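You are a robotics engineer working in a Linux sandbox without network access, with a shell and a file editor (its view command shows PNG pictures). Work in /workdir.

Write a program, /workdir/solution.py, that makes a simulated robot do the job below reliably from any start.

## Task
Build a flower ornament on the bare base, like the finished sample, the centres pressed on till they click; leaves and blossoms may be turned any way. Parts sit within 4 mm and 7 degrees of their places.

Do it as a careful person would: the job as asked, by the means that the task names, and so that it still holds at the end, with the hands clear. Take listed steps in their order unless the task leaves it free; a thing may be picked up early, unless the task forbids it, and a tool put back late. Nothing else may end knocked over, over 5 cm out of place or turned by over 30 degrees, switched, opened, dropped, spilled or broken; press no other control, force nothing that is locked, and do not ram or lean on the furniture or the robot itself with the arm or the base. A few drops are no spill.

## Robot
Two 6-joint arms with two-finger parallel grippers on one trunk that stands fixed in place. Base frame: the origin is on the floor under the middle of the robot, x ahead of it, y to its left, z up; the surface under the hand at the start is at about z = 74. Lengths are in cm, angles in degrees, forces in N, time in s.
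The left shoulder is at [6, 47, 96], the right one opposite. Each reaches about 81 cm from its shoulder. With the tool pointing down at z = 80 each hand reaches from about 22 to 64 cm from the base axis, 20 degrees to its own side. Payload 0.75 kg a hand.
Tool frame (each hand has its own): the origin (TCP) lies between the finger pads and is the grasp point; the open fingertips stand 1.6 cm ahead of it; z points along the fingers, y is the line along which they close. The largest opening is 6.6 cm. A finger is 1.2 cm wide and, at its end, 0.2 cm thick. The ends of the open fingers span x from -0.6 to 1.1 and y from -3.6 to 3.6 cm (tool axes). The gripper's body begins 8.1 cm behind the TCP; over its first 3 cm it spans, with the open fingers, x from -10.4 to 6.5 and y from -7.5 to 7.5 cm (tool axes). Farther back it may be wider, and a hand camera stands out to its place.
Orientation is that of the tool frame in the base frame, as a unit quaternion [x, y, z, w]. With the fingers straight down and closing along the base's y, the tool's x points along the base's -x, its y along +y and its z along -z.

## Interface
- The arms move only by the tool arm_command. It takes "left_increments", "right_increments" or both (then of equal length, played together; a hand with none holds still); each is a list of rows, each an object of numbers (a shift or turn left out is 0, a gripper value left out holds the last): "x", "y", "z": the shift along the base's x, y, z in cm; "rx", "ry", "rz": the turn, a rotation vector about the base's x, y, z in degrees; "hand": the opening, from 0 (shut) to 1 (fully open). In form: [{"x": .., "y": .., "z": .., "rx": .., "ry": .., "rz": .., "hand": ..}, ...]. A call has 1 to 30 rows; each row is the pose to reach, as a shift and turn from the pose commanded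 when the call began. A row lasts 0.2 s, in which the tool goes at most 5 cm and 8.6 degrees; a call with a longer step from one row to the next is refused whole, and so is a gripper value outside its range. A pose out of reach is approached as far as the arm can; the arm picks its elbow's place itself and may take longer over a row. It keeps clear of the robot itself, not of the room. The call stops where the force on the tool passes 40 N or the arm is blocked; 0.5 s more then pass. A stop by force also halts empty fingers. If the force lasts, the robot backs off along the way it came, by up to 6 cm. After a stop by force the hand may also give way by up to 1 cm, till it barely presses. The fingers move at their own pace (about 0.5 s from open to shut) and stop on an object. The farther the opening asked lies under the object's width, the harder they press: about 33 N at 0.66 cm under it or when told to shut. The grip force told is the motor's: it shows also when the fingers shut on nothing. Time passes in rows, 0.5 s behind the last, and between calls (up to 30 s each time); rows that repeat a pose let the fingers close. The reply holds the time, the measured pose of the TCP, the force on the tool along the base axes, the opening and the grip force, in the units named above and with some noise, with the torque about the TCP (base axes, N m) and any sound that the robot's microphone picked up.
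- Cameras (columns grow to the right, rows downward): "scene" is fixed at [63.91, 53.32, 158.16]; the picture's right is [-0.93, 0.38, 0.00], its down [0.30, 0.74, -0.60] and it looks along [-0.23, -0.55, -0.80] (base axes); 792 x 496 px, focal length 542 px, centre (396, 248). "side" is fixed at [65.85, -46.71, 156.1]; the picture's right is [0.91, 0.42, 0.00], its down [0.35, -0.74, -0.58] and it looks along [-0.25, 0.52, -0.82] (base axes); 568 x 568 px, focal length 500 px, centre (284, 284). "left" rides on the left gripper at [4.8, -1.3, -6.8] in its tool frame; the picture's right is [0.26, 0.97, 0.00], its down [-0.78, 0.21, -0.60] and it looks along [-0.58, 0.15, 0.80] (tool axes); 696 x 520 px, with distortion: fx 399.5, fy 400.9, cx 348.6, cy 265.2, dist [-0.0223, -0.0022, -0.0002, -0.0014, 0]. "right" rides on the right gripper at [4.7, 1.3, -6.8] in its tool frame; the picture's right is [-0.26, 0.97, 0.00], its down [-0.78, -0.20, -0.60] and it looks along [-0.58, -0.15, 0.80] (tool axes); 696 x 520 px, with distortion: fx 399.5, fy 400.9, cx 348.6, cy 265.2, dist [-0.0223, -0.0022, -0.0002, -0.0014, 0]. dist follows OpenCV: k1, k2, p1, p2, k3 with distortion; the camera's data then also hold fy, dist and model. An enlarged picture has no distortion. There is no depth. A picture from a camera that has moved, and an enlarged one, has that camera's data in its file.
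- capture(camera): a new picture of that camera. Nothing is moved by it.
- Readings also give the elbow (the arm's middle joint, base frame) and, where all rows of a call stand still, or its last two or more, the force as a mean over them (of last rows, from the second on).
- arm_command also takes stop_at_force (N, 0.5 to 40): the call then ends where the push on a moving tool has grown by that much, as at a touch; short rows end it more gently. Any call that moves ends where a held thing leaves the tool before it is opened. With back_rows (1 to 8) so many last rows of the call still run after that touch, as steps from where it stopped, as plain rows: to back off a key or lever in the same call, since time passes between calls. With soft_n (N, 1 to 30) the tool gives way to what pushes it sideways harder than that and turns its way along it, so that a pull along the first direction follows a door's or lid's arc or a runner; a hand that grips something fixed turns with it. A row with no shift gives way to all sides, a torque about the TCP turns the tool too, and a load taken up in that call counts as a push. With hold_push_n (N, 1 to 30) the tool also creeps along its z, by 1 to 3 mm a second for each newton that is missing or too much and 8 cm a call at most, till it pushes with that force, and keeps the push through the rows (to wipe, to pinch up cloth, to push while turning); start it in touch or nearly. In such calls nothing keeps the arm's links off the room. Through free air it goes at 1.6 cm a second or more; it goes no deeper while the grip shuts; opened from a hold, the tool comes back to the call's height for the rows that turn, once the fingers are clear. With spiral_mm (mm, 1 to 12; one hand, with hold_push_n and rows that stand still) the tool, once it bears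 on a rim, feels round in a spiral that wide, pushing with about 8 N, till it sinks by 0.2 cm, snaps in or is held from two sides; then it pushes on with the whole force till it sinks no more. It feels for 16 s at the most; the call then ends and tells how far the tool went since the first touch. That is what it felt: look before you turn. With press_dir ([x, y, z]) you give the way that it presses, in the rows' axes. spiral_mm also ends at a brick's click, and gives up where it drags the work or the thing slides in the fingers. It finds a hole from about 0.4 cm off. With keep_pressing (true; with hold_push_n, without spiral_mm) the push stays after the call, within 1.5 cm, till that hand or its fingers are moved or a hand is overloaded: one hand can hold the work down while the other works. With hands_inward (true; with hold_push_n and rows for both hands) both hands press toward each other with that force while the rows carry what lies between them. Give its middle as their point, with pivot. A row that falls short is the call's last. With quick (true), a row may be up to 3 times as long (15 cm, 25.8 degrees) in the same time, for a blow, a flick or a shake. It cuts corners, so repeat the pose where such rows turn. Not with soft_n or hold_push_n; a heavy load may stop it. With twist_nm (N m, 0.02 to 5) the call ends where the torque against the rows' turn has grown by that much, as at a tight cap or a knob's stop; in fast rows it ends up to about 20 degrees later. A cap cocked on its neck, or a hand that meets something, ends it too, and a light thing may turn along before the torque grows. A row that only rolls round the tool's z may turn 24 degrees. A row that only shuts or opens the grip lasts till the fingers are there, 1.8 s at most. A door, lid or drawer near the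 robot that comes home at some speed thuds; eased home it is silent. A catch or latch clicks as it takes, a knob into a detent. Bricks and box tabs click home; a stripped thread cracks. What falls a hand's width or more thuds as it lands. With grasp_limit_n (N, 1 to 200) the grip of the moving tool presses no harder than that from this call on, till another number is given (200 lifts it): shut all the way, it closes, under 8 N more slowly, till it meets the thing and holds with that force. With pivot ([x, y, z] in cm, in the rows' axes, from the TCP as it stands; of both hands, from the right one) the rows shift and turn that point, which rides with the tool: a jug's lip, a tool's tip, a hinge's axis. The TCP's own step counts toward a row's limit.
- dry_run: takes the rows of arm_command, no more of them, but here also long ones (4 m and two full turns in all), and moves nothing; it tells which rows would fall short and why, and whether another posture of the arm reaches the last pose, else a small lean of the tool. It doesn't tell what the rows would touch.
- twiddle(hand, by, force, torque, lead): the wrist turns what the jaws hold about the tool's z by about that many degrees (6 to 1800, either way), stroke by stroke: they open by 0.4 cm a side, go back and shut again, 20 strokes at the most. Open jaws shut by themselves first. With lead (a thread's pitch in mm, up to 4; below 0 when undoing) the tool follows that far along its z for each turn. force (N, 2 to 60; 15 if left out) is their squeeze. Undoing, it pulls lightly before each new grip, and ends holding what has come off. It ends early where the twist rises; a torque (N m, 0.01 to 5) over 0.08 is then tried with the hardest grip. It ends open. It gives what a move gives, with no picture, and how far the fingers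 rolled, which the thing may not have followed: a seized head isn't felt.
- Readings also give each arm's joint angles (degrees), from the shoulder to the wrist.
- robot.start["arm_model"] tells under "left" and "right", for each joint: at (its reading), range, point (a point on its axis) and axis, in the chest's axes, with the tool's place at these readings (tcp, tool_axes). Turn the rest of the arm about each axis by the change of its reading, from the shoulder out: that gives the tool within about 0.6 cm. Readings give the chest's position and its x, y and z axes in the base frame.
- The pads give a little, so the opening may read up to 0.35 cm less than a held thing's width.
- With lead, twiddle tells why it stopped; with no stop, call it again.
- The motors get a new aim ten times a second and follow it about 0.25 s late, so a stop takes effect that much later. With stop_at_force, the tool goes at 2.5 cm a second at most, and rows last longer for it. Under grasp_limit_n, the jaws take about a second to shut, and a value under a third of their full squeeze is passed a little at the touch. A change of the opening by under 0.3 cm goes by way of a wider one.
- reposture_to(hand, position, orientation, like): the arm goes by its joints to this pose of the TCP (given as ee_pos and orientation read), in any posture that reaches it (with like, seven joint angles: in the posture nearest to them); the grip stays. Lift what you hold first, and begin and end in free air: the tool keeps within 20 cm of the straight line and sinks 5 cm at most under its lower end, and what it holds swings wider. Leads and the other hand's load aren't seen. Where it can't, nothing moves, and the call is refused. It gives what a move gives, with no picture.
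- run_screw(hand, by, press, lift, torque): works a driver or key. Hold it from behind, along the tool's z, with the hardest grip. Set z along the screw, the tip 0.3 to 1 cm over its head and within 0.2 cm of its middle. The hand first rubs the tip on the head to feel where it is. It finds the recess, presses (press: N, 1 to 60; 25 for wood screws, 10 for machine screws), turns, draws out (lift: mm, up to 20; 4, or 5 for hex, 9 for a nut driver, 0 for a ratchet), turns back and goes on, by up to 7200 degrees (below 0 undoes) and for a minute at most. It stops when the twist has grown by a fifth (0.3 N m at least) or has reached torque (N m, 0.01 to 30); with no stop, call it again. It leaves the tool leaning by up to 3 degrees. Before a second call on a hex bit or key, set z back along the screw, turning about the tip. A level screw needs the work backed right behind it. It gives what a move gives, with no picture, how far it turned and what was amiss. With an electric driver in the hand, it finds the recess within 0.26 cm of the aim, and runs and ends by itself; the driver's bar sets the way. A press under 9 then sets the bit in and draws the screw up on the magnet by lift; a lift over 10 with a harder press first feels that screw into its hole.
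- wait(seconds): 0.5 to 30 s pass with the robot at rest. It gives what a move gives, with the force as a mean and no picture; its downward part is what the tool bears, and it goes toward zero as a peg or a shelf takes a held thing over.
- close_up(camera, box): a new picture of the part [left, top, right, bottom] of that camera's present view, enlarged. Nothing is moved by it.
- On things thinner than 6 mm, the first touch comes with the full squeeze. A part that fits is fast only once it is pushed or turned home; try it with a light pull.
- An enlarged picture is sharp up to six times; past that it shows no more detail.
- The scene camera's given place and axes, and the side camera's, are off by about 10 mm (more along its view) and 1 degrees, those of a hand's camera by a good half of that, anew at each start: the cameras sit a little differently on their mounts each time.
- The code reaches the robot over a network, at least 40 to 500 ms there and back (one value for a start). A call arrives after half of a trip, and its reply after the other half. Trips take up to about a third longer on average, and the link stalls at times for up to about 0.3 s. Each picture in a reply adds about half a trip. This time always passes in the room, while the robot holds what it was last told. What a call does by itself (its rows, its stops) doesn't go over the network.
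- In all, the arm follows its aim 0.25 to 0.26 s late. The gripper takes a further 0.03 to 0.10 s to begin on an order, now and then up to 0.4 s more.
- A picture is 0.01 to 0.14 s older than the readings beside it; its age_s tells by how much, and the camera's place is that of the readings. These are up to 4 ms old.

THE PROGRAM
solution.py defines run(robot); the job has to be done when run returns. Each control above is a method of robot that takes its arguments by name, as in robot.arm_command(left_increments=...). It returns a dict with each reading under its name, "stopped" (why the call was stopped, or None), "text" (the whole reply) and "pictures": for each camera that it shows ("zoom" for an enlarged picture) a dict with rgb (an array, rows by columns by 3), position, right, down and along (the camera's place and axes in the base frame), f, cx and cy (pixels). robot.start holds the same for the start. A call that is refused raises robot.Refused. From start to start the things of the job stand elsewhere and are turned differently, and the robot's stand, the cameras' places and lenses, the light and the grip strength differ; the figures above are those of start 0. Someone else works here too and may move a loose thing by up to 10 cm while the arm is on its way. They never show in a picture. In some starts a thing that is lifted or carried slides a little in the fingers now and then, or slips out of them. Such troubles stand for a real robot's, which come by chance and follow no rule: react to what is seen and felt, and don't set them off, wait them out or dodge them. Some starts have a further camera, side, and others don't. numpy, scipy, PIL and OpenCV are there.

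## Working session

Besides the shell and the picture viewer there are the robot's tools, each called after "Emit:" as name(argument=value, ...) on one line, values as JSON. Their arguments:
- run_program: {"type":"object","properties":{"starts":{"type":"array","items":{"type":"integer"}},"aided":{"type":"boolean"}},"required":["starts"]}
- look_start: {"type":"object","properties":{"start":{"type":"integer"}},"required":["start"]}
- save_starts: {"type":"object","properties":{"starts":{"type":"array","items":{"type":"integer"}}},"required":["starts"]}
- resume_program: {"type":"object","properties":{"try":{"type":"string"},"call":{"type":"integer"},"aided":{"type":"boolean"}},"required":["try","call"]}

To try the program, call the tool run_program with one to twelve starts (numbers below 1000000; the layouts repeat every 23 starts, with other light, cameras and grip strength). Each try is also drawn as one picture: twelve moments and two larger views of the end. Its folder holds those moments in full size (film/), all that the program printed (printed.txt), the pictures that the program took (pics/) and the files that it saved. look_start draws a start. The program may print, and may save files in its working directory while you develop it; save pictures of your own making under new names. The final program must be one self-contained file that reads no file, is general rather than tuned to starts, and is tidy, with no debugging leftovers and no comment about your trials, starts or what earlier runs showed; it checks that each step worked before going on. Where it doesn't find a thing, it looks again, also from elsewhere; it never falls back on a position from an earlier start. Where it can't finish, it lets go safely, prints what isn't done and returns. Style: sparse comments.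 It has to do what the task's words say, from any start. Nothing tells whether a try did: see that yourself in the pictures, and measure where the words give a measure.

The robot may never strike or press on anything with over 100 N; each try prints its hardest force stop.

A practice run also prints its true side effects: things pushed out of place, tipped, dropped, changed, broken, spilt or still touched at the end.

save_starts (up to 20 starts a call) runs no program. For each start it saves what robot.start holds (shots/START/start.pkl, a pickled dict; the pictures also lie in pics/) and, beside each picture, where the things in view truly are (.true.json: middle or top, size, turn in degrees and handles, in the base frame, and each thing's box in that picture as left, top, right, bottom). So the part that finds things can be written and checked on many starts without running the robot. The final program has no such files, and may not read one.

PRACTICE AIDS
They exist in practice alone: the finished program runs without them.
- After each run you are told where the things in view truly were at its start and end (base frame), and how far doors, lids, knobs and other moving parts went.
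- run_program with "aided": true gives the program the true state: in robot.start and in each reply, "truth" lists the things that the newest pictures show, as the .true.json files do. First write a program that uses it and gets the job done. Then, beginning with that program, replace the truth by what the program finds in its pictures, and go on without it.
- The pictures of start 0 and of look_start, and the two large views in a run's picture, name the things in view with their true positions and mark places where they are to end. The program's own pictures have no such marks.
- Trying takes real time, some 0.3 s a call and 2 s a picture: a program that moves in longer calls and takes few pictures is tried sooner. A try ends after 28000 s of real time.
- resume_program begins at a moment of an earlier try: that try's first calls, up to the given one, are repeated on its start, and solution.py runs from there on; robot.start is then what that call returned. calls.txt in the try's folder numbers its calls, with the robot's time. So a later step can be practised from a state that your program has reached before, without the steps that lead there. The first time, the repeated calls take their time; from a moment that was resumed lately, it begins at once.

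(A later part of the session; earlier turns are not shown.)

```bash
cd /workdir && wc -l src/*.py && cat src/00_head.py src/10_shapes.py
```

```text
   103 src/00_head.py
   141 src/10_shapes.py
   356 src/20_vision.py
   235 src/30_arm.py
    80 src/40_calibration.py
   126 src/45_space.py
   125 src/50_finding.py
   372 src/55_bench.py
   213 src/60_planning.py
   328 src/70_handling.py
   104 src/80_job.py
  2183 total
"""Builds the clay flower ornament: hearts on the pegs, then stem, leaf, blossom and centre for each flower.

Every part is located by fitting its outline to the pictures. One hand carries it, and both
hand cameras line it up with its place before it is lowered.
"""
import collections
import copy
import functools
import itertools
import math

import cv2
import numpy as np
from scipy.spatial import ConvexHull
from scipy.spatial.transform import Rotation

cv2.setNumThreads(1)

HANDS = ("left", "right")
UP = np.array([0.0, 0.0, 1.0])
TABLE = 74.0


class Failed(Exception):
    """A step did not work out; the caller may look again and retry."""


# ---------------------------------------------------------------- geometry

def unit(v):
    return np.asarray(v, float) / (np.linalg.norm(v) + 1e-12)


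def turn(rotvec):
    angle = math.hypot(*rotvec) + 1e-30
    x, y, z = (float(v) / angle for v in rotvec)
    c, s = math.cos(angle), math.sin(angle)
    k = 1 - c
    return np.array([[c + x * x * k, x * y * k - z * s, x * z * k + y * s],
                     [x * y * k + z * s, c + y * y * k, y * z * k - x * s],
                     [x * z * k - y * s, y * z * k + x * s, c + z * z * k]])


def rotvec(R):
    cosine, axis = (R[0, 0] + R[1, 1] + R[2, 2] - 1) / 2, np.array([R[2, 1] - R[1, 2], R[0, 2] - R[2, 0], R[1, 0] - R[0, 1]]) / 2
    if cosine < -0.9:
        return Rotation.from_matrix(R).as_rotvec()
    sine = math.hypot(*axis) + 1e-30
    return axis * (math.atan2(sine, cosine) / sine)


def yawed(degrees):
    return turn([0, 0, np.radians(degrees)])


def pose(p=(0, 0, 0), R=np.eye(3)):
    T = np.zeros((4, 4))
    T[:3, :3], T[:3, 3], T[3, 3] = R, p, 1
    return T


def inverse(T):
    return pose(-T[:3, :3].T @ T[:3, 3], T[:3, :3].T)


def apply(T, points):
    return np.asarray(points, float) @ T[:3, :3].T + T[:3, 3]


def shifted(T, d):
    return pose(T[:3, 3] + d, T[:3, :3])


def heading(v):
    return np.degrees(np.arctan2(v[1], v[0]))


def toward(degrees):
    return np.array([np.cos(np.radians(degrees)), np.sin(np.radians(degrees)), 0.0])


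def wrap(degrees, period=360.0):
    return (degrees + period / 2) % period - period / 2


def angle_between(a, b):
    return np.degrees(np.arccos(np.clip(unit(a) @ unit(b), -1, 1)))


def swing(a, b):
    """The shortest rotation that takes direction a to direction b."""
    return turn(unit(np.cross(a, b)) * np.radians(angle_between(a, b)))


def flat(v):
    return float(np.hypot(v[0], v[1]))


def tool_axes(azimuth, tilt):
    """Fingers closing level, leaning by tilt from straight down toward the azimuth."""
    z = toward(azimuth) * np.sin(np.radians(tilt)) - UP * np.cos(np.radians(tilt))
    y = toward(azimuth + 90)
    return np.column_stack([np.cross(y, z), y, z])


# ---------------------------------------------------------------- the kit, in cm

class Shape:
    """Convex pieces and hole rims. rough: how far the thing strays from them; grain: step of a search;
    balls and block: stand-ins for keeping clear of it; halo: how much more than itself it is taken to hide."""

    def __init__(self, pieces, holes=(), balls=(), block=None, rough=0.02, grain=0.12, halo=0.1, exact_from=-np.inf):
        self.pieces, self.holes, self.block = [np.asarray(p, float) for p in pieces], list(holes), block
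        self.balls = np.array(balls, float).reshape(-1, 4) if block is None else top_edge(*block)
        self.rough, self.grain, self.halo, self.exact_from = rough, grain, halo, exact_from
        self.cloud = np.vstack([p[::1 + len(p) // 40] for p in self.pieces])
        self.middle = (self.cloud.min(0) + self.cloud.max(0)) / 2
        self.radius = np.linalg.norm(self.cloud - self.middle, axis=1).max()
        self.faces = [np.unique(ConvexHull(p).equations.round(4), axis=0) for p in self.pieces]


def ring(radius, z, x=0.0, y=0.0, n=32):
    a = np.arange(n) * 2 * np.pi / n
    return np.column_stack([x + radius * np.cos(a), y + radius * np.sin(a), np.full(n, z)])


def lathe(*profile):
    return np.vstack([ring(r, z) for r, z in profile])


def square(side, z):
    return np.array([(x * side / 2, y * side / 2, z) for x in (-1, 1) for y in (-1, 1)])


def arc(x, y, a, b, first, last, n):
    t = np.radians(np.linspace(first, last, n))
    return np.column_stack([x + a * np.cos(t), y + b * np.sin(t)])


def slab(length, width, height):
    a = np.linspace(-0.5, 0.5, 15)
    rim = [(u * length, v * width) for u in a for v in (-0.5, 0.5)] + [(v * length, u * width) for u in a for v in (-0.5, 0.5)]
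    return np.array([(x, y, z) for x, y in rim for z in (0, height)])


def top_edge(length, width, height):
    ends = square(1, height) * [length, width, 1]
    sides = [np.linspace(ends[i], ends[j], int(flat(ends[i] - ends[j]) / 1.2) + 2) for i, j in ((0, 1), (1, 3), (3, 2), (2, 0))]
    return np.pad(np.vstack(sides), ((0, 0), (0, 1)))


def pillow(border, *levels):
    """A flat convex piece: its border, counter-clockwise, is drawn in by some way at each height."""
    border = np.asarray(border, float)
    along = np.roll(border, -1, 0) - np.roll(border, 1, 0)
    outward = np.column_stack([along[:, 1], -along[:, 0]]) / np.linalg.norm(along, axis=1)[:, None]
    return np.vstack([np.column_stack([border - inset * outward, np.full(len(border), z)]) for inset, z in levels])


def blossom_shape():
    petal = pillow(np.vstack([arc(1.849, 0, 1.02, 1.128, -108, 108, 17), [(0.8, 0.75), (0, 0), (0.8, -0.75)]]),
                   (0.06, 0), (0, 0.15), (0, 0.84), (0.06, 0.96), (0.25, 1.06))
    rim = np.vstack([ring(2.3, 0.55, n=15), ring(1.2, 0.55, n=6)])
    return Shape([petal @ yawed(72 * k).T for k in range(5)], [ring(0.329, 1.0, n=20)],
                 [(*p, 0.58) for p in rim], rough=0.025)


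def leaf_shape():
    quarter = [(2.843, 0.02), (2.7, 0.166), (2.2, 0.448), (1.5, 0.7), (0.9, 0.914), (0.45, 1.085), (0, 1.152)]
    half = quarter + [(-x, y) for x, y in quarter[-2::-1]]
    return Shape([pillow(half + [(-x, -y) for x, y in half], (0.06, 0), (0, 0.11), (0, 0.8), (0.155, 0.88))],
                 [ring(0.641, 0.942, n=24)], [(x, y, 0.5, 0.55) for x, y in ((0, 0.6), (0, -0.6), (1.2, 0), (-1.2, 0), (2.3, 0), (-2.3, 0))])


def heart_shape():
    lobe = pillow(np.vstack([arc(1.103, 0.638, 1.061, 1.021, -35, 170, 19), [(-0.3, 0), (0, -1.688), (1.331, -0.609)]]),
                  (0.05, 0), (0, 0.11), (0, 0.99), (0.05, 1.1), (0.25, 1.15))
    tip = pillow([(0.03, -1.88), (0.45, -1.28), (-0.45, -1.28), (-0.03, -1.88)], (0.05, 0.02), (0, 0.11), (0, 0.99), (0.1, 1.09))
    return Shape([lobe, lobe * [-1, 1, 1], tip], [square(0.866, 1.145)],
                 [(s * x, y, 0.6, 0.6) for x, y in ((1.55, 0.6), (0.9, 1.05), (0.9, -0.3), (0.1, -1.25)) for s in (1, -1)])


def stem_shape(length):
    collar, shoulder = length - COLLAR, length - SHOULDER
    return Shape([lathe((0.5, 0), (0.584, 0.09), (0.584, collar - 0.3)),
                  lathe((0.584, collar - 0.59), (0.883, collar - 0.3), (0.883, collar)),
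                  lathe((0.584, collar), (0.584, shoulder - 0.085), (0.5, shoulder)),
                  lathe((0.286, shoulder), (0.286, length - 0.095), (0.19, length))],
                 balls=[(0, 0, z, 0.6) for z in np.linspace(0.6, length - 0.6, int(length))] + [(0, 0, collar - 0.2, 0.9)],
                 rough=0.012, grain=0.08)


@functools.lru_cache(64)
def gripper(opening):
    """Both fingers in the tool frame; only their last 3.5 cm are exact."""
    tip = np.array([(0.92, 0.01, 1.66), (-0.08, 0.01, 1.66), (0.92, 0.15, 1.66), (-0.08, 0.15, 1.66),
                    (1.82, 0.45, -3), (-1.79, 0.47, -3), (1.82, 2.22, -3), (-1.79, 1.6, -3)])
    root = np.array([(x, y, z) for x, z in ((1.7, -2.3), (2.9, -3.8), (3.1, -5.5), (-1.6, -2.5), (-2.7, -5.5))
                     for y in (0.45 - 0.09 * (z + 3), 2.2 - 0.3 * (z + 3))])
    return Shape([piece * [1, side, 1] + [0, side * opening / 2, 0] for piece in (tip, root) for side in (1, -1)],
                 rough=0.012, grain=0.06, exact_from=-1.8)


def hand_boxes(opening, side):
    """The hand as boxes in the tool frame, fingertips first: low corner, high corner, and how much each is padded."""
    y, eye, boxes = opening / 2, -1.35 * side, []
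    for x0, x1, y0, y1, z0, z1, pad in ((-0.3, 1.0, 0, 0.45, 0.9, 1.6, 0), (-0.65, 1.15, 0.05, 0.8, 0, 0.9, 0), (-1.05, 1.35, 0.15, 1.2, -1, 0, 0.05),
                                        (-1.5, 1.6, 0.25, 1.6, -2.2, -1, 0.1), (-1.9, 1.9, 0.35, 2.0, -3.4, -2.2, 0.1),
                                        (-2.4, 2.25, 0.45, 2.3, -4.5, -3.4, 0.1), (-2.6, 2.6, 0.45, 2.4, -7.3, -4.5, 0.1)):
        boxes += [(x0, y + y0, z0, x1, y + y1, z1, pad), (x0, -y - y1, z0, x1, -y - y0, z1, pad)]
    boxes += [(-2.2, -7.5, -10, 2, 7.5, -7.4, 0.4), (-10.4, -2.4, -13, -3, 2.4, -9.3, 0.6), (-2.8, -3, -23, 2.8, 3, -11, 0.7),
              (-3, -4.5, -12.5, 3.3, 4.5, -9, 0.4), (2, eye - 0.5, -8.4, 4.5, eye + 0.5, -7.7, 0.3), (5.4, eye - 0.4, -7.6, 5.4, eye + 0.4, -7.6, 1.35)]
    boxes = np.array(boxes, float)
    return boxes[:, :3], boxes[:, 3:6], boxes[:, 6]


def corners(low, high):
    return np.where((np.arange(8)[:, None] >> np.arange(3)) % 2, high[..., None, :], low[..., None, :])


# hue from, hue to, saturation where it begins to count and where it counts fully
COLOURS = {"clay": (8, 27, 0.28, 0.42), "green": (72, 140, 0.16, 0.28), "pink": (322, 356, 0.12, 0.24),
           "blue": (195, 222, 0.18, 0.32), "purple": (262, 305, 0.12, 0.24), "red": (345, 368, 0.35, 0.52),
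           "orange": (20, 38, 0.50, 0.64), "yellow": (36, 60, 0.40, 0.58), "wood": (28, 52, 0.18, 0.32)}

BASE_TOP, FOOT, PEG_TOP = 3.0, 0.9, 4.2
COLLAR, SHOULDER, BLOSSOM_HEIGHT = 4.86, 1.89, 1.04
# as on the sample: the hole in the base, the stem's length and the blossom's colour; the peg and its heart
FLOWERS = [((3.5, 2.3), 9.6, "white"), ((-10.5, 2.3), 11.6, "pink"), ((10.5, 2.7), 13.6, "purple"), ((-3.5, 2.7), 15.6, "blue")]
HEARTS = [((-7.0, -2.27), "red"), ((7.0, -2.27), "orange")]

BASE = Shape([slab(28, 10.6, BASE_TOP)], [ring(0.64, BASE_TOP, *hole) for hole, _, _ in FLOWERS],
             block=(28, 10.6, BASE_TOP), rough=0.015, grain=0.3, halo=-0.02)
PEG = Shape([np.vstack([square(0.8, 0), square(0.8, 1.11), square(0.62, PEG_TOP - BASE_TOP)])], balls=[(0, 0, 0.7, 0.6)],
            rough=0.012, grain=0.08, exact_from=0.1)
SOCKET = Shape([slab(5.4, 5.4, BASE_TOP)], block=(6.4, 6.0, BASE_TOP), halo=0.15)
STAND = Shape([slab(36, 120, 6)], block=(36, 120, 6.1))
PALM = Shape(corners(*hand_boxes(0, 0)[:2])[14:17], halo=0.3)
LINK = Shape([square(7, -3).tolist() + square(7, 33).tolist()])
STEMS = {length: stem_shape(length) for _, length, _ in FLOWERS}
SHAPES = {"blossom": blossom_shape(), "leaf": leaf_shape(), "heart": heart_shape(),
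          "centre": Shape([lathe((0.861, 0), (0.941, 0.074), (0.938, 0.851), (0.836, 1.148), (0.45, 1.34), (0.1, 1.4))],
                          balls=[(0, 0, 0.6, 0.95)], grain=0.08)}
PERIOD = {"blossom": 72, "leaf": 180, "heart": 360, "centre": 0, "stem": 0}
```

```bash
cd /workdir && cat src/20_vision.py src/30_arm.py
```

```text
# ---------------------------------------------------------------- outline fitting

def doubt(shift, angle):
    """Covariance of a pose in its own axes, from deviations in cm and degrees."""
    return np.diag(np.r_[np.broadcast_to(shift, 3), np.radians(np.broadcast_to(angle, 3))] ** 2)


def difference(A, B):
    D = inverse(A) @ B
    return np.r_[D[:3, 3], rotvec(D[:3, :3])]


class Body:
    """A frame whose pose relative to its parent is uncertain (with a covariance) or given (without)."""
    flat = False

    def __init__(self, local, covariance=None, parent=None, shape=None, colour=None):
        self.local, self.prior = np.array(local), np.array(local)
        self.parent, self.shape, self.colour = parent, shape, colour
        self.covariance = self.spread = covariance

    @property
    def origin(self):
        return self

    @property
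    def T(self):
        return self.local if self.parent is None else self.parent.T @ self.local

    def chain(self):
        return [self] + (self.parent.chain() if self.parent else [])

    def assume(self, local, covariance):
        self.local, self.prior, self.covariance = np.array(local), np.array(local), covariance


class Twin(Body):
    """A held part as one view saw it: the same place in the hand, wherever the hand has gone since."""
    origin = None
    local = property(lambda self: self.origin.local)
    covariance = property(lambda self: self.origin.covariance)

    def __init__(self, part):
        self.origin, self.parent, self.shape, self.colour = part, part.parent, part.shape, part.colour


class View:
    """An undistorted picture, seen from the body of its camera."""

    def __init__(self, picture, camera, gain, blockers=()):
        self.camera, self.blockers = camera, list(blockers)
        self.f, self.centre = picture["f"], np.array([picture["cx"], picture["cy"]], float)
        self.picture, self.gain, self.cache = picture, np.float32(gain / 255), {}
        self.size = np.array(picture["rgb"].shape[1::-1])

    @property
    def rgb(self):
        if "rgb" not in self.cache:
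            self.cache["rgb"] = cv2.GaussianBlur(self.picture["rgb"].astype(np.float32) * self.gain, (0, 0), 0.8)
        return self.cache["rgb"]

    @property
    def hsv(self):
        if "hsv" not in self.cache:
            self.cache["hsv"] = cv2.cvtColor(self.rgb, cv2.COLOR_RGB2HSV)
        return self.cache["hsv"]

    @property
    def feature(self):
        """Brightness and two colour contrasts, in which edges are sought."""
        if "feature" not in self.cache:
            r, g, b = cv2.split(np.sqrt(self.rgb + 0.02))
            self.cache["feature"] = cv2.merge([(r + g + b) / 3, 1.3 * (r - g), 0.9 * (g - b)])
        return self.cache["feature"]

    def project(self, points):
        local = apply(inverse(self.camera.T), points)
        depth = local[..., 2]
        return self.centre + self.f * local[..., :2] / np.maximum(depth, 0.1)[..., None], depth

    def rays(self, uv):
        xy = (np.asarray(uv, float) - self.centre) / self.f
        return np.concatenate([xy, np.ones_like(xy[..., :1])], -1) @ self.camera.T[:3, :3].T

    def on_plane(self, uv, height):
        origin, rays = self.camera.T[:3, 3], self.rays(uv)
        return origin + rays * ((height - origin[2]) / np.minimum(rays[..., 2], -1e-3))[..., None]

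    def inside(self, uv, margin=0):
        return np.all((uv >= margin) & (uv <= self.size - 1 - margin), -1)

    def likeness(self, colour):
        """How well each pixel matches a colour, from 0 to 1."""
        if colour not in self.cache:
            h, s, v = cv2.split(self.hsv)
            if colour == "white":
                m = ramp(s, 0.34, 0.22) * ramp(v, 0.25, 0.45)
            elif colour == "dark":
                m = ramp(v, 0.9, 0.1)
            else:
                low, high, dull, vivid = COLOURS[colour]
                off = np.abs(wrap(h - (low + high) / 2)) - (high - low) / 2
                m = ramp(off, 8, 0) * ramp(s, dull, vivid) * ramp(s * v, 0.02, 0.05)
            self.cache[colour] = m.astype(np.float32)
        return self.cache[colour]

    def edges(self, shrink):
        """Edge strength across eight directions, in a picture made smaller."""
        if shrink not in self.cache:
            small = cv2.resize(self.feature, None, fx=1 / shrink, fy=1 / shrink, interpolation=cv2.INTER_AREA)
            gx, gy = (cv2.Sobel(small, cv2.CV_32F, *d) / 4 for d in ((1, 0), (0, 1)))
            total = np.sqrt((gx * gx + gy * gy).sum(2))
            maps = []
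            for a in np.arange(8) * np.pi / 8:
                across = np.linalg.norm(gx * np.float32(np.cos(a)) + gy * np.float32(np.sin(a)), axis=2)
                maps.append(cv2.GaussianBlur((across / (total + 1e-6)) ** 6 * total / (total + 0.05), (0, 0), 0.8))
            self.cache[shrink] = np.array(maps)
        return self.cache[shrink]


def ramp(x, zero, one):
    return np.clip((x - zero) / (one - zero), 0, 1)


def pick_pixels(image, uv):
    uv = uv.astype(np.float32)
    return cv2.remap(image, uv[..., 0], uv[..., 1], cv2.INTER_LINEAR, borderMode=cv2.BORDER_REPLICATE)


class Patch:
    """The picture of one convex piece of a body."""

    def __init__(self, view, points):
        uv, depth = view.project(points)
        front = depth > 0.8
        self.seen = front.sum() > 2
        if not self.seen:
            return
        uv, depth, points = uv[front], depth[front], points[front]
        order = cv2.convexHull(uv.astype(np.float32), returnPoints=False)[:, 0]
        self.uv, self.depth, self.points = uv[order], depth[order], points[order]
        self.side = np.roll(self.uv, -1, 0) - self.uv
        self.length = np.linalg.norm(self.side, axis=1) + 1e-9
        self.normal = np.column_stack([self.side[:, 1], -self.side[:, 0]]) / self.length[:, None]
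        self.offset = (self.normal * self.uv).sum(1)
        self.seen = len(order) > 2 and bool(np.all(self.uv.max(0) > -200) and np.all(self.uv.min(0) < view.size + 200))

    def distance(self, uv):
        return (uv @ self.normal.T - self.offset).max(1)

    def border(self, step):
        ends = np.cumsum(self.length)
        along = np.arange(step / 2, min(ends[-1], 4000 * step), step)
        i = np.searchsorted(ends, along)
        j = (i + 1) % len(ends)
        t = 1 - (ends[i] - along) / self.length[i]
        w = t / self.depth[j] / (t / self.depth[j] + (1 - t) / self.depth[i])
        points = self.points[i] + w[:, None] * (self.points[j] - self.points[i])
        return points, self.uv[i] + t[:, None] * self.side[i], self.normal[i]


def patches(view, body):
    T = body.T
    return [p for p in (Patch(view, apply(T, piece)) for piece in body.shape.pieces) if p.seen]


def hidden(view, body, points):
    """Which of these points lie behind another body."""
    covered, origin = np.zeros(len(points), bool), view.camera.T[:3, 3]
    far = np.linalg.norm(points - origin, axis=1)
    rays = (points - origin) / far[:, None]
    others = [(other.T, other.shape) for other in view.blockers if body is None or other.origin is not body.origin]
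    middles = np.reshape([T[:3, :3] @ shape.middle + T[:3, 3] for T, shape in others], (-1, 3)) - origin
    depth = middles @ rays.T
    apart = (middles ** 2).sum(1)[:, None] - depth ** 2 + (depth - np.clip(depth, 0, far)) ** 2
    close = apart < (np.array([shape.radius for _, shape in others])[:, None] + 0.5) ** 2
    for k in np.flatnonzero(close.any(1)):
        (T, shape), near = others[k], np.flatnonzero(close[k])
        eye, along = apply(inverse(T), origin), rays[near] @ T[:3, :3]
        for faces in shape.faces:
            slope = along @ faces[:, :3].T
            at = (shape.halo - faces[:, :3] @ eye - faces[:, 3]) / np.where(np.abs(slope) < 1e-9, 1e-9, slope)
            enter, leave = np.where(slope < -1e-9, at, 0).max(1), np.where(slope < -1e-9, np.inf, at).min(1)
            covered[near] |= (enter < leave) & (enter < far[near]) & (leave > 1)
    return covered


def outline(view, body, step=5.0, margin=4):
    """Visible border samples of a body: points, pixels, outward normals, and whether they rim a hole."""
    own, T = patches(view, body), body.T
    eye = apply(inverse(T), view.camera.T[:3, 3])
    holes = [Patch(view, apply(T, rim)) for rim in body.shape.holes if unit(eye - rim.mean(0))[2] > 0.12]
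    found = [np.zeros((0, 8))]
    for p in own + [h for h in holes if h.seen]:
        is_hole = p not in own
        points, uv, normal = p.border(step / 2 if is_hole else step)
        keep = view.inside(uv, margin) & ((points - T[:3, 3]) @ T[:3, 2] > body.shape.exact_from)
        for other in own:
            if other is not p and not is_hole:
                keep &= other.distance(uv + normal) > 0
        found.append(np.column_stack([points, uv, normal, np.full(len(uv), is_hole)])[keep])
    found = np.vstack(found)
    found = found[~hidden(view, body, found[:, :3])]
    return found[:, :3], found[:, 3:5], found[:, 5:7], found[:, 7] > 0


def seek_edges(view, body, uv, normal, is_hole, reach):
    """The offset along each normal of the edge that best fits the body's colour, and its quality."""
    stride = max(1.0, reach / 12)
    n = int(np.ceil(reach / stride)) + 3
    s = np.arange(-n, n + 1) * stride
    line = uv[:, None] + s[None, :, None] * normal[:, None]
    feature, like = pick_pixels(view.feature, line), pick_pixels(view.likeness(body.colour), line)
    change = feature[:, 2:] - feature[:, :-2]
    strength = np.linalg.norm(change, axis=2)
    g = strength[:, 2:-2]
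    inner, outer = (like[:, :-6] + like[:, 1:-5]) / 2, (like[:, 6:] + like[:, 5:-1]) / 2
    if body.colour == "white":
        fits = (0.25 + 0.75 * inner) * np.where(change[:, 2:-2, 0] < 0, 1.0, 0.6)
    elif body.colour == "dark":
        fits = np.where(change[:, 2:-2, 0] > 0, 1.0, 0.1)
    else:
        fits = (0.06 + 0.94 * inner) * (1 - 0.7 * outer)
    fits[is_hole] = ((0.3 + 0.7 * outer) * np.where(change[:, 2:-2, 0] > 0, 1.0, 0.3))[is_hole]
    peak = (g >= strength[:, 1:-3]) & (g >= strength[:, 3:-1]) & view.inside(line[:, 3:-3], 2)
    quality = fits * peak * ramp(g, 0.008, 0.04) * (0.6 + 0.4 * ramp(g, 0.04, 0.25))
    best = np.argmax(quality * np.exp(-0.7 * (s[3:-3] / reach) ** 2), 1)
    row = np.arange(len(uv))
    before, at, after = (strength[row, best + k] for k in (1, 2, 3))
    fraction = np.clip(0.5 * (after - before) / np.maximum(2 * at - before - after, 1e-6), -0.5, 0.5)
    return s[best + 3] + fraction * stride, quality[row, best]


def leverage(free, body, points, slope):
    """How the points of a body move along their slopes when each free body moves."""
    J = np.zeros((len(points), 6 * len(free)))
    for b in body.chain():
        if b.origin in free:
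            T, k = b.T, 6 * free.index(b.origin)
            J[:, k:k + 6] = np.hstack([slope @ T[:3, :3], np.cross(points - T[:3, 3], slope) @ T[:3, :3]])
    return J


def adjust(matches, steps=3, also=()):
    """Moves the free bodies so that matched points land on their edges; gives them and their joint covariance."""
    ends = [b for m in matches for b in (m["body"], m["view"].camera)] + list(also)
    free = list(dict.fromkeys(b.origin for end in ends for b in end.chain() if b.covariance is not None))
    for _ in range(steps):
        H, g = np.zeros((6 * len(free),) * 2), np.zeros(6 * len(free))
        for i, b in enumerate(free):
            k, J = slice(6 * i, 6 * i + 6), np.eye(6)
            J[:3, :3] = b.prior[:3, :3].T @ b.local[:3, :3]
            pull = J.T @ np.linalg.inv(b.covariance)
            H[k, k] += pull @ J
            g[k] += pull @ difference(b.prior, b.local)
        for m in matches:
            view, points, normal = m["view"], apply(m["body"].T, m["points"]), m["normal"]
            uv, depth = view.project(points)
            error = ((uv - m["target"]) * normal).sum(1)
            slope = np.column_stack([view.f * normal, -((uv - view.centre) * normal).sum(1)])
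            slope = slope @ view.camera.T[:3, :3].T / depth[:, None]
            J = leverage(free, m["body"], points, slope) - leverage(free, view.camera, points, slope)
            w = m["weight"] / (1 + (error / m["scale"]) ** 2) ** 2
            H += J.T @ (J * w[:, None])
            g += J.T @ (w * error)
        spread = np.linalg.inv(H)
        step = -spread @ g
        for i, b in enumerate(free):
            k = slice(6 * i, 6 * i + 6)
            b.local, b.spread = b.local @ pose(step[k][:3], turn(step[k][3:])), spread[k, k]
    return free, spread


def fit(pairs, slack=(0.4, 0.25, 0.15, 0.08, 0.05), earlier=()):
    """Fits the bodies to their pictures together, and gives the matches; slack is how far each pass seeks, in cm."""
    for far in slack:
        matches = []
        for view, body in pairs:
            points, uv, normal, is_hole = outline(view, body)
            if len(uv) < 4:
                continue
            px = view.f / view.project(points)[1]
            rough = np.where(is_hole, 0.012, body.shape.rough)
            reach = float(np.clip(np.median(px) * max(far, 2 * body.shape.rough), 2.5, 60))
            offset, quality = seek_edges(view, body, uv, normal, is_hole, reach)
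            noise = np.hypot(0.5, rough * px)
            share = np.minimum(1, np.where(is_hole, 10.0, 5.0) / (0.6 * px))
            matches.append(dict(view=view, body=body, points=apply(inverse(body.T), points), normal=normal,
                                target=uv + offset[:, None] * normal, weight=quality * share / noise ** 2,
                                scale=np.maximum(2.2 * noise, 0.9 * far * px)))
        if matches:
            adjust(matches + list(earlier))
    return matches


def agreement(view, body, around=None):
    """The share of the visible outline (or of that around a point) that lies on a fitting edge, and its length in cm."""
    found = outline(view, body, 3.0)
    points, uv, normal, is_hole = found if around is None else (a[np.linalg.norm(found[0] - around, axis=1) < 3.4] for a in found)
    if len(uv) < 6:
        return 0.0, 0.0
    px = view.f / view.project(points)[1]
    near = np.hypot(1.3, 2.2 * body.shape.rough * px)
    offset, quality = seek_edges(view, body, uv, normal, is_hole, max(2.5, 1.5 * float(np.median(near))))
    length = np.where(is_hole, 1.5, 3.0) / px
    return float(np.average((np.abs(offset) < near) * ramp(quality, 0.08, 0.35), weights=length)), float(length.sum())


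def silhouette(view, body, shrink=1):
    mask = np.zeros(tuple(np.round(view.size[::-1] / shrink).astype(int)), np.uint8)
    for p in patches(view, body):
        corners = np.clip((p.uv + 0.5) / shrink - 0.5, -3e4, 3e4)
        cv2.fillConvexPoly(mask, np.round(corners * 16).astype(np.int32), 1, shift=4)
    return mask


def scan(view, body, radius, yaws=(0,)):
    """Seeks the body within radius cm of its place, at these turns, and moves it to the best match."""
    start = body.local.copy()
    px = view.f / max(2.0, np.median(view.project(apply(body.T, body.shape.cloud))[1]))
    shrink = int(np.clip(round(px * body.shape.grain), 1, 12))
    edges = view.edges(shrink)
    height, width = edges.shape[1:]
    like = cv2.resize(view.likeness(body.colour), (width, height), interpolation=cv2.INTER_AREA)
    n = int(min(radius * px / shrink + 2, 90))
    stack = np.pad(np.concatenate([edges, like[None]]), ((0, 0), (n + 4,) * 2, (n + 4,) * 2))
    windows = np.lib.stride_tricks.sliding_window_view(stack, (2 * n + 1, 2 * n + 1), (1, 2))
    dy, dx = np.mgrid[-n:n + 1, -n:n + 1]
    penalty = 0.12 * (dx * dx + dy * dy) / n ** 2
    best = (-1.0, None)
    for yaw in yaws:
        body.local = start @ pose(R=yawed(yaw))
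        points, uv, normal, is_hole = outline(view, body, 2.0 * shrink, 0)
        if len(uv) < 8:
            continue
        bins = np.round(np.arctan2(normal[:, 1], normal[:, 0]) / (np.pi / 8)).astype(int) % 8
        chosen = np.arange(0, len(uv), 1 + len(uv) // 100)
        rim, score = chosen[~is_hole[chosen]], 0.0
        terms = [(rim, 8, -2.0, 0.3)] if body.colour == "white" else [(rim, 8, -2.0, 0.7), (rim, 8, 2.0, -0.45)]
        for i, layer, out, weight in [(chosen, bins[chosen], 0.0, 1.0)] + terms:
            x, y = np.clip(np.round((uv[i] + 0.5) / shrink + 3.5 + out * normal[i]).astype(int), 0, (width + 7, height + 7)).T
            score = score + weight * windows[layer, y, x].sum(0)
        score = score / len(chosen) - penalty
        k = np.unravel_index(np.argmax(score), score.shape)
        if score[k] > best[0]:
            match = dict(view=view, body=body, points=apply(inverse(body.T), points), normal=normal,
                         target=uv + shrink * np.array([dx[k], dy[k]]), scale=1e4,
                         weight=np.full(len(uv), 30.0 / len(uv) / shrink ** 2))
            best = (float(score[k]), yaw, match)
    body.local = start
    if best[1] is not None:
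        body.local, body.prior = start @ pose(R=yawed(best[1])), body.prior @ pose(R=yawed(best[1]))
        adjust([best[2]])
    return best[0]


# ---------------------------------------------------------------- arm kinematics

class Kinematics:
    """Joints in radians: waist, shoulder, elbow, forearm roll, wrist pitch, wrist roll."""

    def __init__(self, model, chest):
        real = [i for i, (low, high) in enumerate(model["range"]) if high > low]
        self.real = real
        self.limits = np.radians(model["range"])[real]
        at, point = np.radians(model["at"])[real], np.array(model["point"])[real] + chest
        self.side = float(np.sign(model["axis"][0][2]))
        self.shoulder = point[1]
        upper, fore = point[2] - point[1], point[4] - point[2]
        self.upper, self.fore = np.linalg.norm(upper), np.linalg.norm(fore)
        self.hand = np.linalg.norm(np.array(model["tcp"]) + chest - point[4])
        self.kink = np.arctan2(upper @ toward(np.degrees(self.side * at[0])), upper[2]) - at[1]

    def frames(self, q):
        """The tool's pose, and a point on each joint's axis with that axis."""
        R = turn([0, 0, self.side * q[0]])
        pitch = R[:, 1]
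        elbow = self.shoulder + self.upper * (R @ [np.sin(q[1] + self.kink), 0, np.cos(q[1] + self.kink)])
        R = R @ turn([0, q[1] + q[2] - np.pi / 2, 0])
        wrist, along = elbow + self.fore * R[:, 0], R[:, 0]
        R = R @ turn([self.side * q[3], 0, 0])
        bend = R[:, 1]
        R = R @ turn([0, q[4], 0]) @ turn([self.side * q[5], 0, 0])
        tool = pose(wrist + self.hand * R[:, 0], np.column_stack([-R[:, 2], R[:, 1], R[:, 0]]))
        points = np.array([self.shoulder, self.shoulder, elbow, wrist, wrist, wrist])
        return tool, points, np.array([self.side * UP, pitch, pitch, self.side * along, bend, self.side * R[:, 0]])

    def forward(self, q):
        return self.frames(q)[0]

    def jacobian(self, q):
        tool, points, axes = self.frames(q)
        return np.vstack([np.cross(axes, tool[:3, 3] - points).T, axes.T])

    def solve(self, T, near=None):
        """Joints for a tool pose, elbow up, with the wrist nearest to a posture; None where out of reach."""
        w = T[:3, 3] - self.hand * T[:3, 2] - self.shoulder
        far = np.linalg.norm(w)
        if not 8 < far < self.upper + self.fore - 0.3:
            return None
        lift = np.arccos((self.upper ** 2 + far ** 2 - self.fore ** 2) / (2 * self.upper * far))
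        inner = np.arccos((self.upper ** 2 + self.fore ** 2 - far ** 2) / (2 * self.upper * self.fore))
        waist, shoulder = np.arctan2(w[1], w[0]), np.arctan2(flat(w), w[2]) - lift - self.kink
        elbow = np.pi - inner + self.kink
        M = (turn([0, 0, waist]) @ turn([0, shoulder + elbow - np.pi / 2, 0])).T @ np.column_stack([T[:3, 2], T[:3, 1], -T[:3, 0]])
        q = np.array([self.side * waist, shoulder, elbow, self.side * np.arctan2(M[1, 0], -M[2, 0]),
                      np.arccos(np.clip(M[0, 0], -1, 1)), self.side * np.arctan2(M[0, 1], M[0, 2])])
        flipped = np.r_[q[:3], wrap(q[3] + np.pi, 2 * np.pi), -q[4], wrap(q[5] + np.pi, 2 * np.pi)]
        return min(q, flipped, key=lambda j: abs(j[3] - (0 if near is None else near[3])))

    def load(self, q):
        """Roughly the torque of the arm's own weight on each joint, in N m."""
        tool, points, axes = self.frames(q)
        masses = ((0.8, (points[1] + points[2]) / 2, 1), (0.75, (points[2] + points[3]) / 2, 2),
                  (0.9, 0.55 * points[3] + 0.45 * tool[:3, 3], 5))
        return sum(-0.098 * kg * (np.cross(at - points, UP) * axes).sum(1) * (np.arange(6) <= last) for kg, at, last in masses)


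def camera_pose(picture):
    u, _, v = np.linalg.svd(np.column_stack([picture["right"], picture["down"], picture["along"]]))
    return pose(picture["position"], u @ v)


def moved_by(x):
    return pose(x[:3], turn(x[3:]))


class Arm:
    """One arm: its true pose from the readings, and commands that make up for sag and joint friction."""
    SAG = np.radians([0, 0.16, 0.11, 0.3, 0.4, 0])
    BAND = np.radians([0.2, 0.65, 0.45, 0.2, 0.2, 0.25])
    GIVE = np.radians([0.8, 0.24, 0.24, 1.0, 0.5, 1.0])
    # deviations of the calibration: six joint offsets, flex of four joints, the camera's mount
    UNSURE = np.r_[np.radians([1.5, 1.0, 1.0, 3.0, 3.0, 3.0, 0.05, 0.1, 0.3, 0.3]), 0.5, 0.5, 1.0, np.radians([0.7] * 3)]

    def __init__(self, robot, hand):
        self.robot, self.hand = robot, hand
        self.kin = Kinematics(robot.start["arm_model"][hand], np.array(robot.start["chest position"]))
        self.fix, self.tension = np.zeros(16), np.zeros(6)
        self.note(robot.start)
        self.nominal_mount = inverse(self.read) @ camera_pose(robot.start["pictures"][hand])
        self.aim, self.trust, self.held, self.heard = None, 0.0, None, ""
        self.anchor = self.frame = None

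    def bodies(self):
        """Fingers and palm as they stand. Their frame hangs on an anchor, which takes up the arm's error hereabouts."""
        T = self.T
        if self.anchor is None or np.linalg.norm(difference(self.anchor.prior, T) * [1, 1, 1, 30, 30, 30]) > 14:
            self.anchor, self.frame = Body(T, doubt(0.25, 0.4)), None
        local = inverse(self.anchor.prior) @ T
        if self.frame is None or np.abs(self.frame.prior - local).max() > 0.02:
            self.frame = Body(local, doubt(0.02, 0.08), self.anchor)
        if self.held:
            self.held.parent = self.frame
        _, elbow, wrist = self.kin.frames(self.joints)[1][1:4]
        links = [Body(pose(a, swing(UP, b - a)), shape=LINK) for a, b in ((self.kin.shoulder, elbow), (elbow, wrist))]
        return [Body(np.eye(4), None, self.frame, shape) for shape in (gripper(round(self.opening, 2)), PALM)] + links

    @property
    def bias(self):
        """Takes the tool's pose by the readings to that by the latest pictures."""
        return self.frame.T @ inverse(self.anchor.prior @ self.frame.prior)

    def note(self, reply):
        self.read = pose(reply[self.hand + "_ee_pos"], Rotation.from_quat(reply[self.hand + "_orientation"]).as_matrix())
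        self.q = np.radians(reply[self.hand + "_joint angles"])[self.kin.real]
        self.opening = reply[self.hand + "_opening"]
        self.force = np.array(reply.get(self.hand + "_mean force", reply[self.hand + "_contact_force"]))

    @staticmethod
    def offsets(load, fix):
        return fix[:6] + np.r_[0, fix[6:10], 0] * load

    def true(self, read, q):
        """The true pose of the tool, from the readings of its pose and of the joints."""
        return read @ inverse(self.kin.forward(q)) @ self.kin.forward(q + self.offsets(self.kin.load(q), self.fix))

    @property
    def T(self):
        return self.true(self.read, self.q)

    @property
    def mount(self):
        return self.nominal_mount @ moved_by(self.fix[10:])

    @property
    def joints(self):
        """The true joint angles; the tool's pose is read more finely than the joints themselves."""
        rough = self.q + self.offsets(self.kin.load(self.q), self.fix)
        fine = self.kin.solve(self.T, rough)
        return rough if fine is None or abs(rough[4]) < 0.12 else fine

    def command_for(self, joints, tension):
        load = self.kin.load(joints)
        return joints - self.offsets(load, self.fix) - self.SAG * load + tension

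    def send(self, commands, opening=None):
        """Plays joint commands as rows; the first command is the one that holds now."""
        poses = [self.kin.forward(commands[0])]
        for a, b in zip(commands, commands[1:]):
            for n in range(1, 80):
                more = [self.kin.forward(a + (b - a) * (i + 1) / n) for i in range(n)]
                steps = np.array([difference(A, B) for A, B in zip(poses[-1:] + more, more)])
                if (np.linalg.norm(steps[:, :3], axis=1).max() < 4.0 and np.linalg.norm(steps[:, 3:], axis=1).max() < 0.14
                        and np.abs(b - a).max() < 0.17 * n):
                    break
            poses += more
        self.aim = commands[-1]
        for first in range(0, len(poses) - 1, 30):
            origin, rows = poses[first], []
            for T in poses[first + 1:first + 31]:
                values = np.r_[T[:3, 3] - origin[:3, 3], np.degrees(rotvec(T[:3, :3] @ origin[:3, :3].T))]
                rows.append(dict(zip(("x", "y", "z", "rx", "ry", "rz"), values.tolist())))
                if opening is not None:
                    rows[-1]["hand"] = float(np.clip(opening / 6.6, 0, 1))
            reply = self.robot.arm_command(**{self.hand + "_increments": rows})
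            self.note(reply)
            self.heard += " ".join(line for line in reply["text"].splitlines() if line.startswith("heard"))
            if "heard" in reply["text"] or reply["stopped"]: log("  !", self.hand, reply["stopped"], reply["text"].splitlines()[-1], self.opening)  #D
            if reply["stopped"]:
                self.aim, self.tension = None, np.zeros(6)
                raise Failed(f"the {self.hand} arm was stopped: {reply['stopped']}")

    def command_now(self):
        """The joint command that holds now: as it was sent, corrected by where the arm came to rest."""
        implied = self.command_for(self.joints, self.tension)
        return implied if self.aim is None else implied + self.trust * (self.aim - implied)

    def follow(self, path, opening=None, rest=0, gently=False):
        """Moves through true joint postures. gently: each joint first takes up its slack."""
        start = last = self.joints
        commands = [self.command_now()]
        for joints in path:
            step = joints - last
            before, self.tension = self.tension, np.where(np.abs(step) > 3e-4, np.sign(step) * self.BAND, self.tension)
            if gently and len(commands) == 1 and np.any(before * self.tension <= 0):
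                commands += [self.command_for(last, self.tension)] * 2
            commands.append(self.command_for(joints, self.tension))
            last = joints
        self.trust = 0.4 if np.abs(last - start).max() < 0.06 else 0.0
        self.send(commands + commands[-1:] * rest, opening)

    def line(self, goal, step=1.0):
        """The joint postures along a straight line from the present pose."""
        T, joints, path = self.T, self.joints, []
        way, spin = goal[:3, 3] - T[:3, 3], rotvec(goal[:3, :3] @ T[:3, :3].T)
        n = int(max(np.linalg.norm(way), 25 * np.linalg.norm(spin)) / step) + 1
        for i in range(1, n + 1):
            joints = self.kin.solve(pose(T[:3, 3] + way * i / n, turn(spin * i / n) @ T[:3, :3]), joints)
            if joints is None:
                raise Failed("out of reach")
            path.append(joints)
        return path

    def slide(self, goal, step=1.0, rest=1):
        self.follow(self.line(goal, step), rest=rest, gently=True)

    def descend(self, goal, drop, rise):
        """Comes straight down by drop to a pose, each joint always from the same side; rise: goes up there first."""
        high, low = (self.kin.solve(shifted(goal, up * UP), self.joints) for up in (drop, 0))
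        if high is None or low is None:
            raise Failed("out of reach")
        now, self.trust = self.command_now(), 1.0
        self.tension = np.where(low - high > -1e-6, self.BAND, -self.BAND)
        down = [self.command_for(joints, self.tension) for joints in np.linspace(high, low, int(drop / 0.35) + 2)]
        self.send([now] + [self.command_for(high, -1.2 * self.tension)] * 3 * rise + down + down[-1:])

    def grip(self, opening):
        self.send([self.command_now()] * 2, opening)

    def press(self, forces, sound):
        """Adds these downward forces one after the other till the sound is heard, and takes them away again."""
        now, bend = self.command_now(), self.GIVE * (self.kin.jacobian(self.joints)[:3].T @ -UP) / 100
        self.aim = now
        for newtons in forces:
            if sound not in self.heard:
                self.send([self.aim, (self.aim + now + bend * newtons) / 2] + [now + bend * newtons] * 2)
                log("  press", newtons, self.T[:3, 3], self.force)  #D
        self.send([self.aim, (self.aim + now) / 2, now - bend, now - bend])
        return sound in self.heard

    def settle(self, goal, point, side, height, tries=5):
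        """Nudges the arm till a point of the tool is at its goal, and gives what is left of the way."""
        for attempt in range(tries + 1):
            miss = apply(goal, point) - apply(self.T, point)
            turned = np.degrees(np.linalg.norm(difference(goal, self.T)[3:]))
            if attempt == tries or (flat(miss) < side and abs(miss[2]) < height and turned < 1.5):
                return miss
            self.follow(self.line(goal, 0.5), rest=1, gently=flat(miss) > 0.4 or abs(miss[2]) > 0.4)
```

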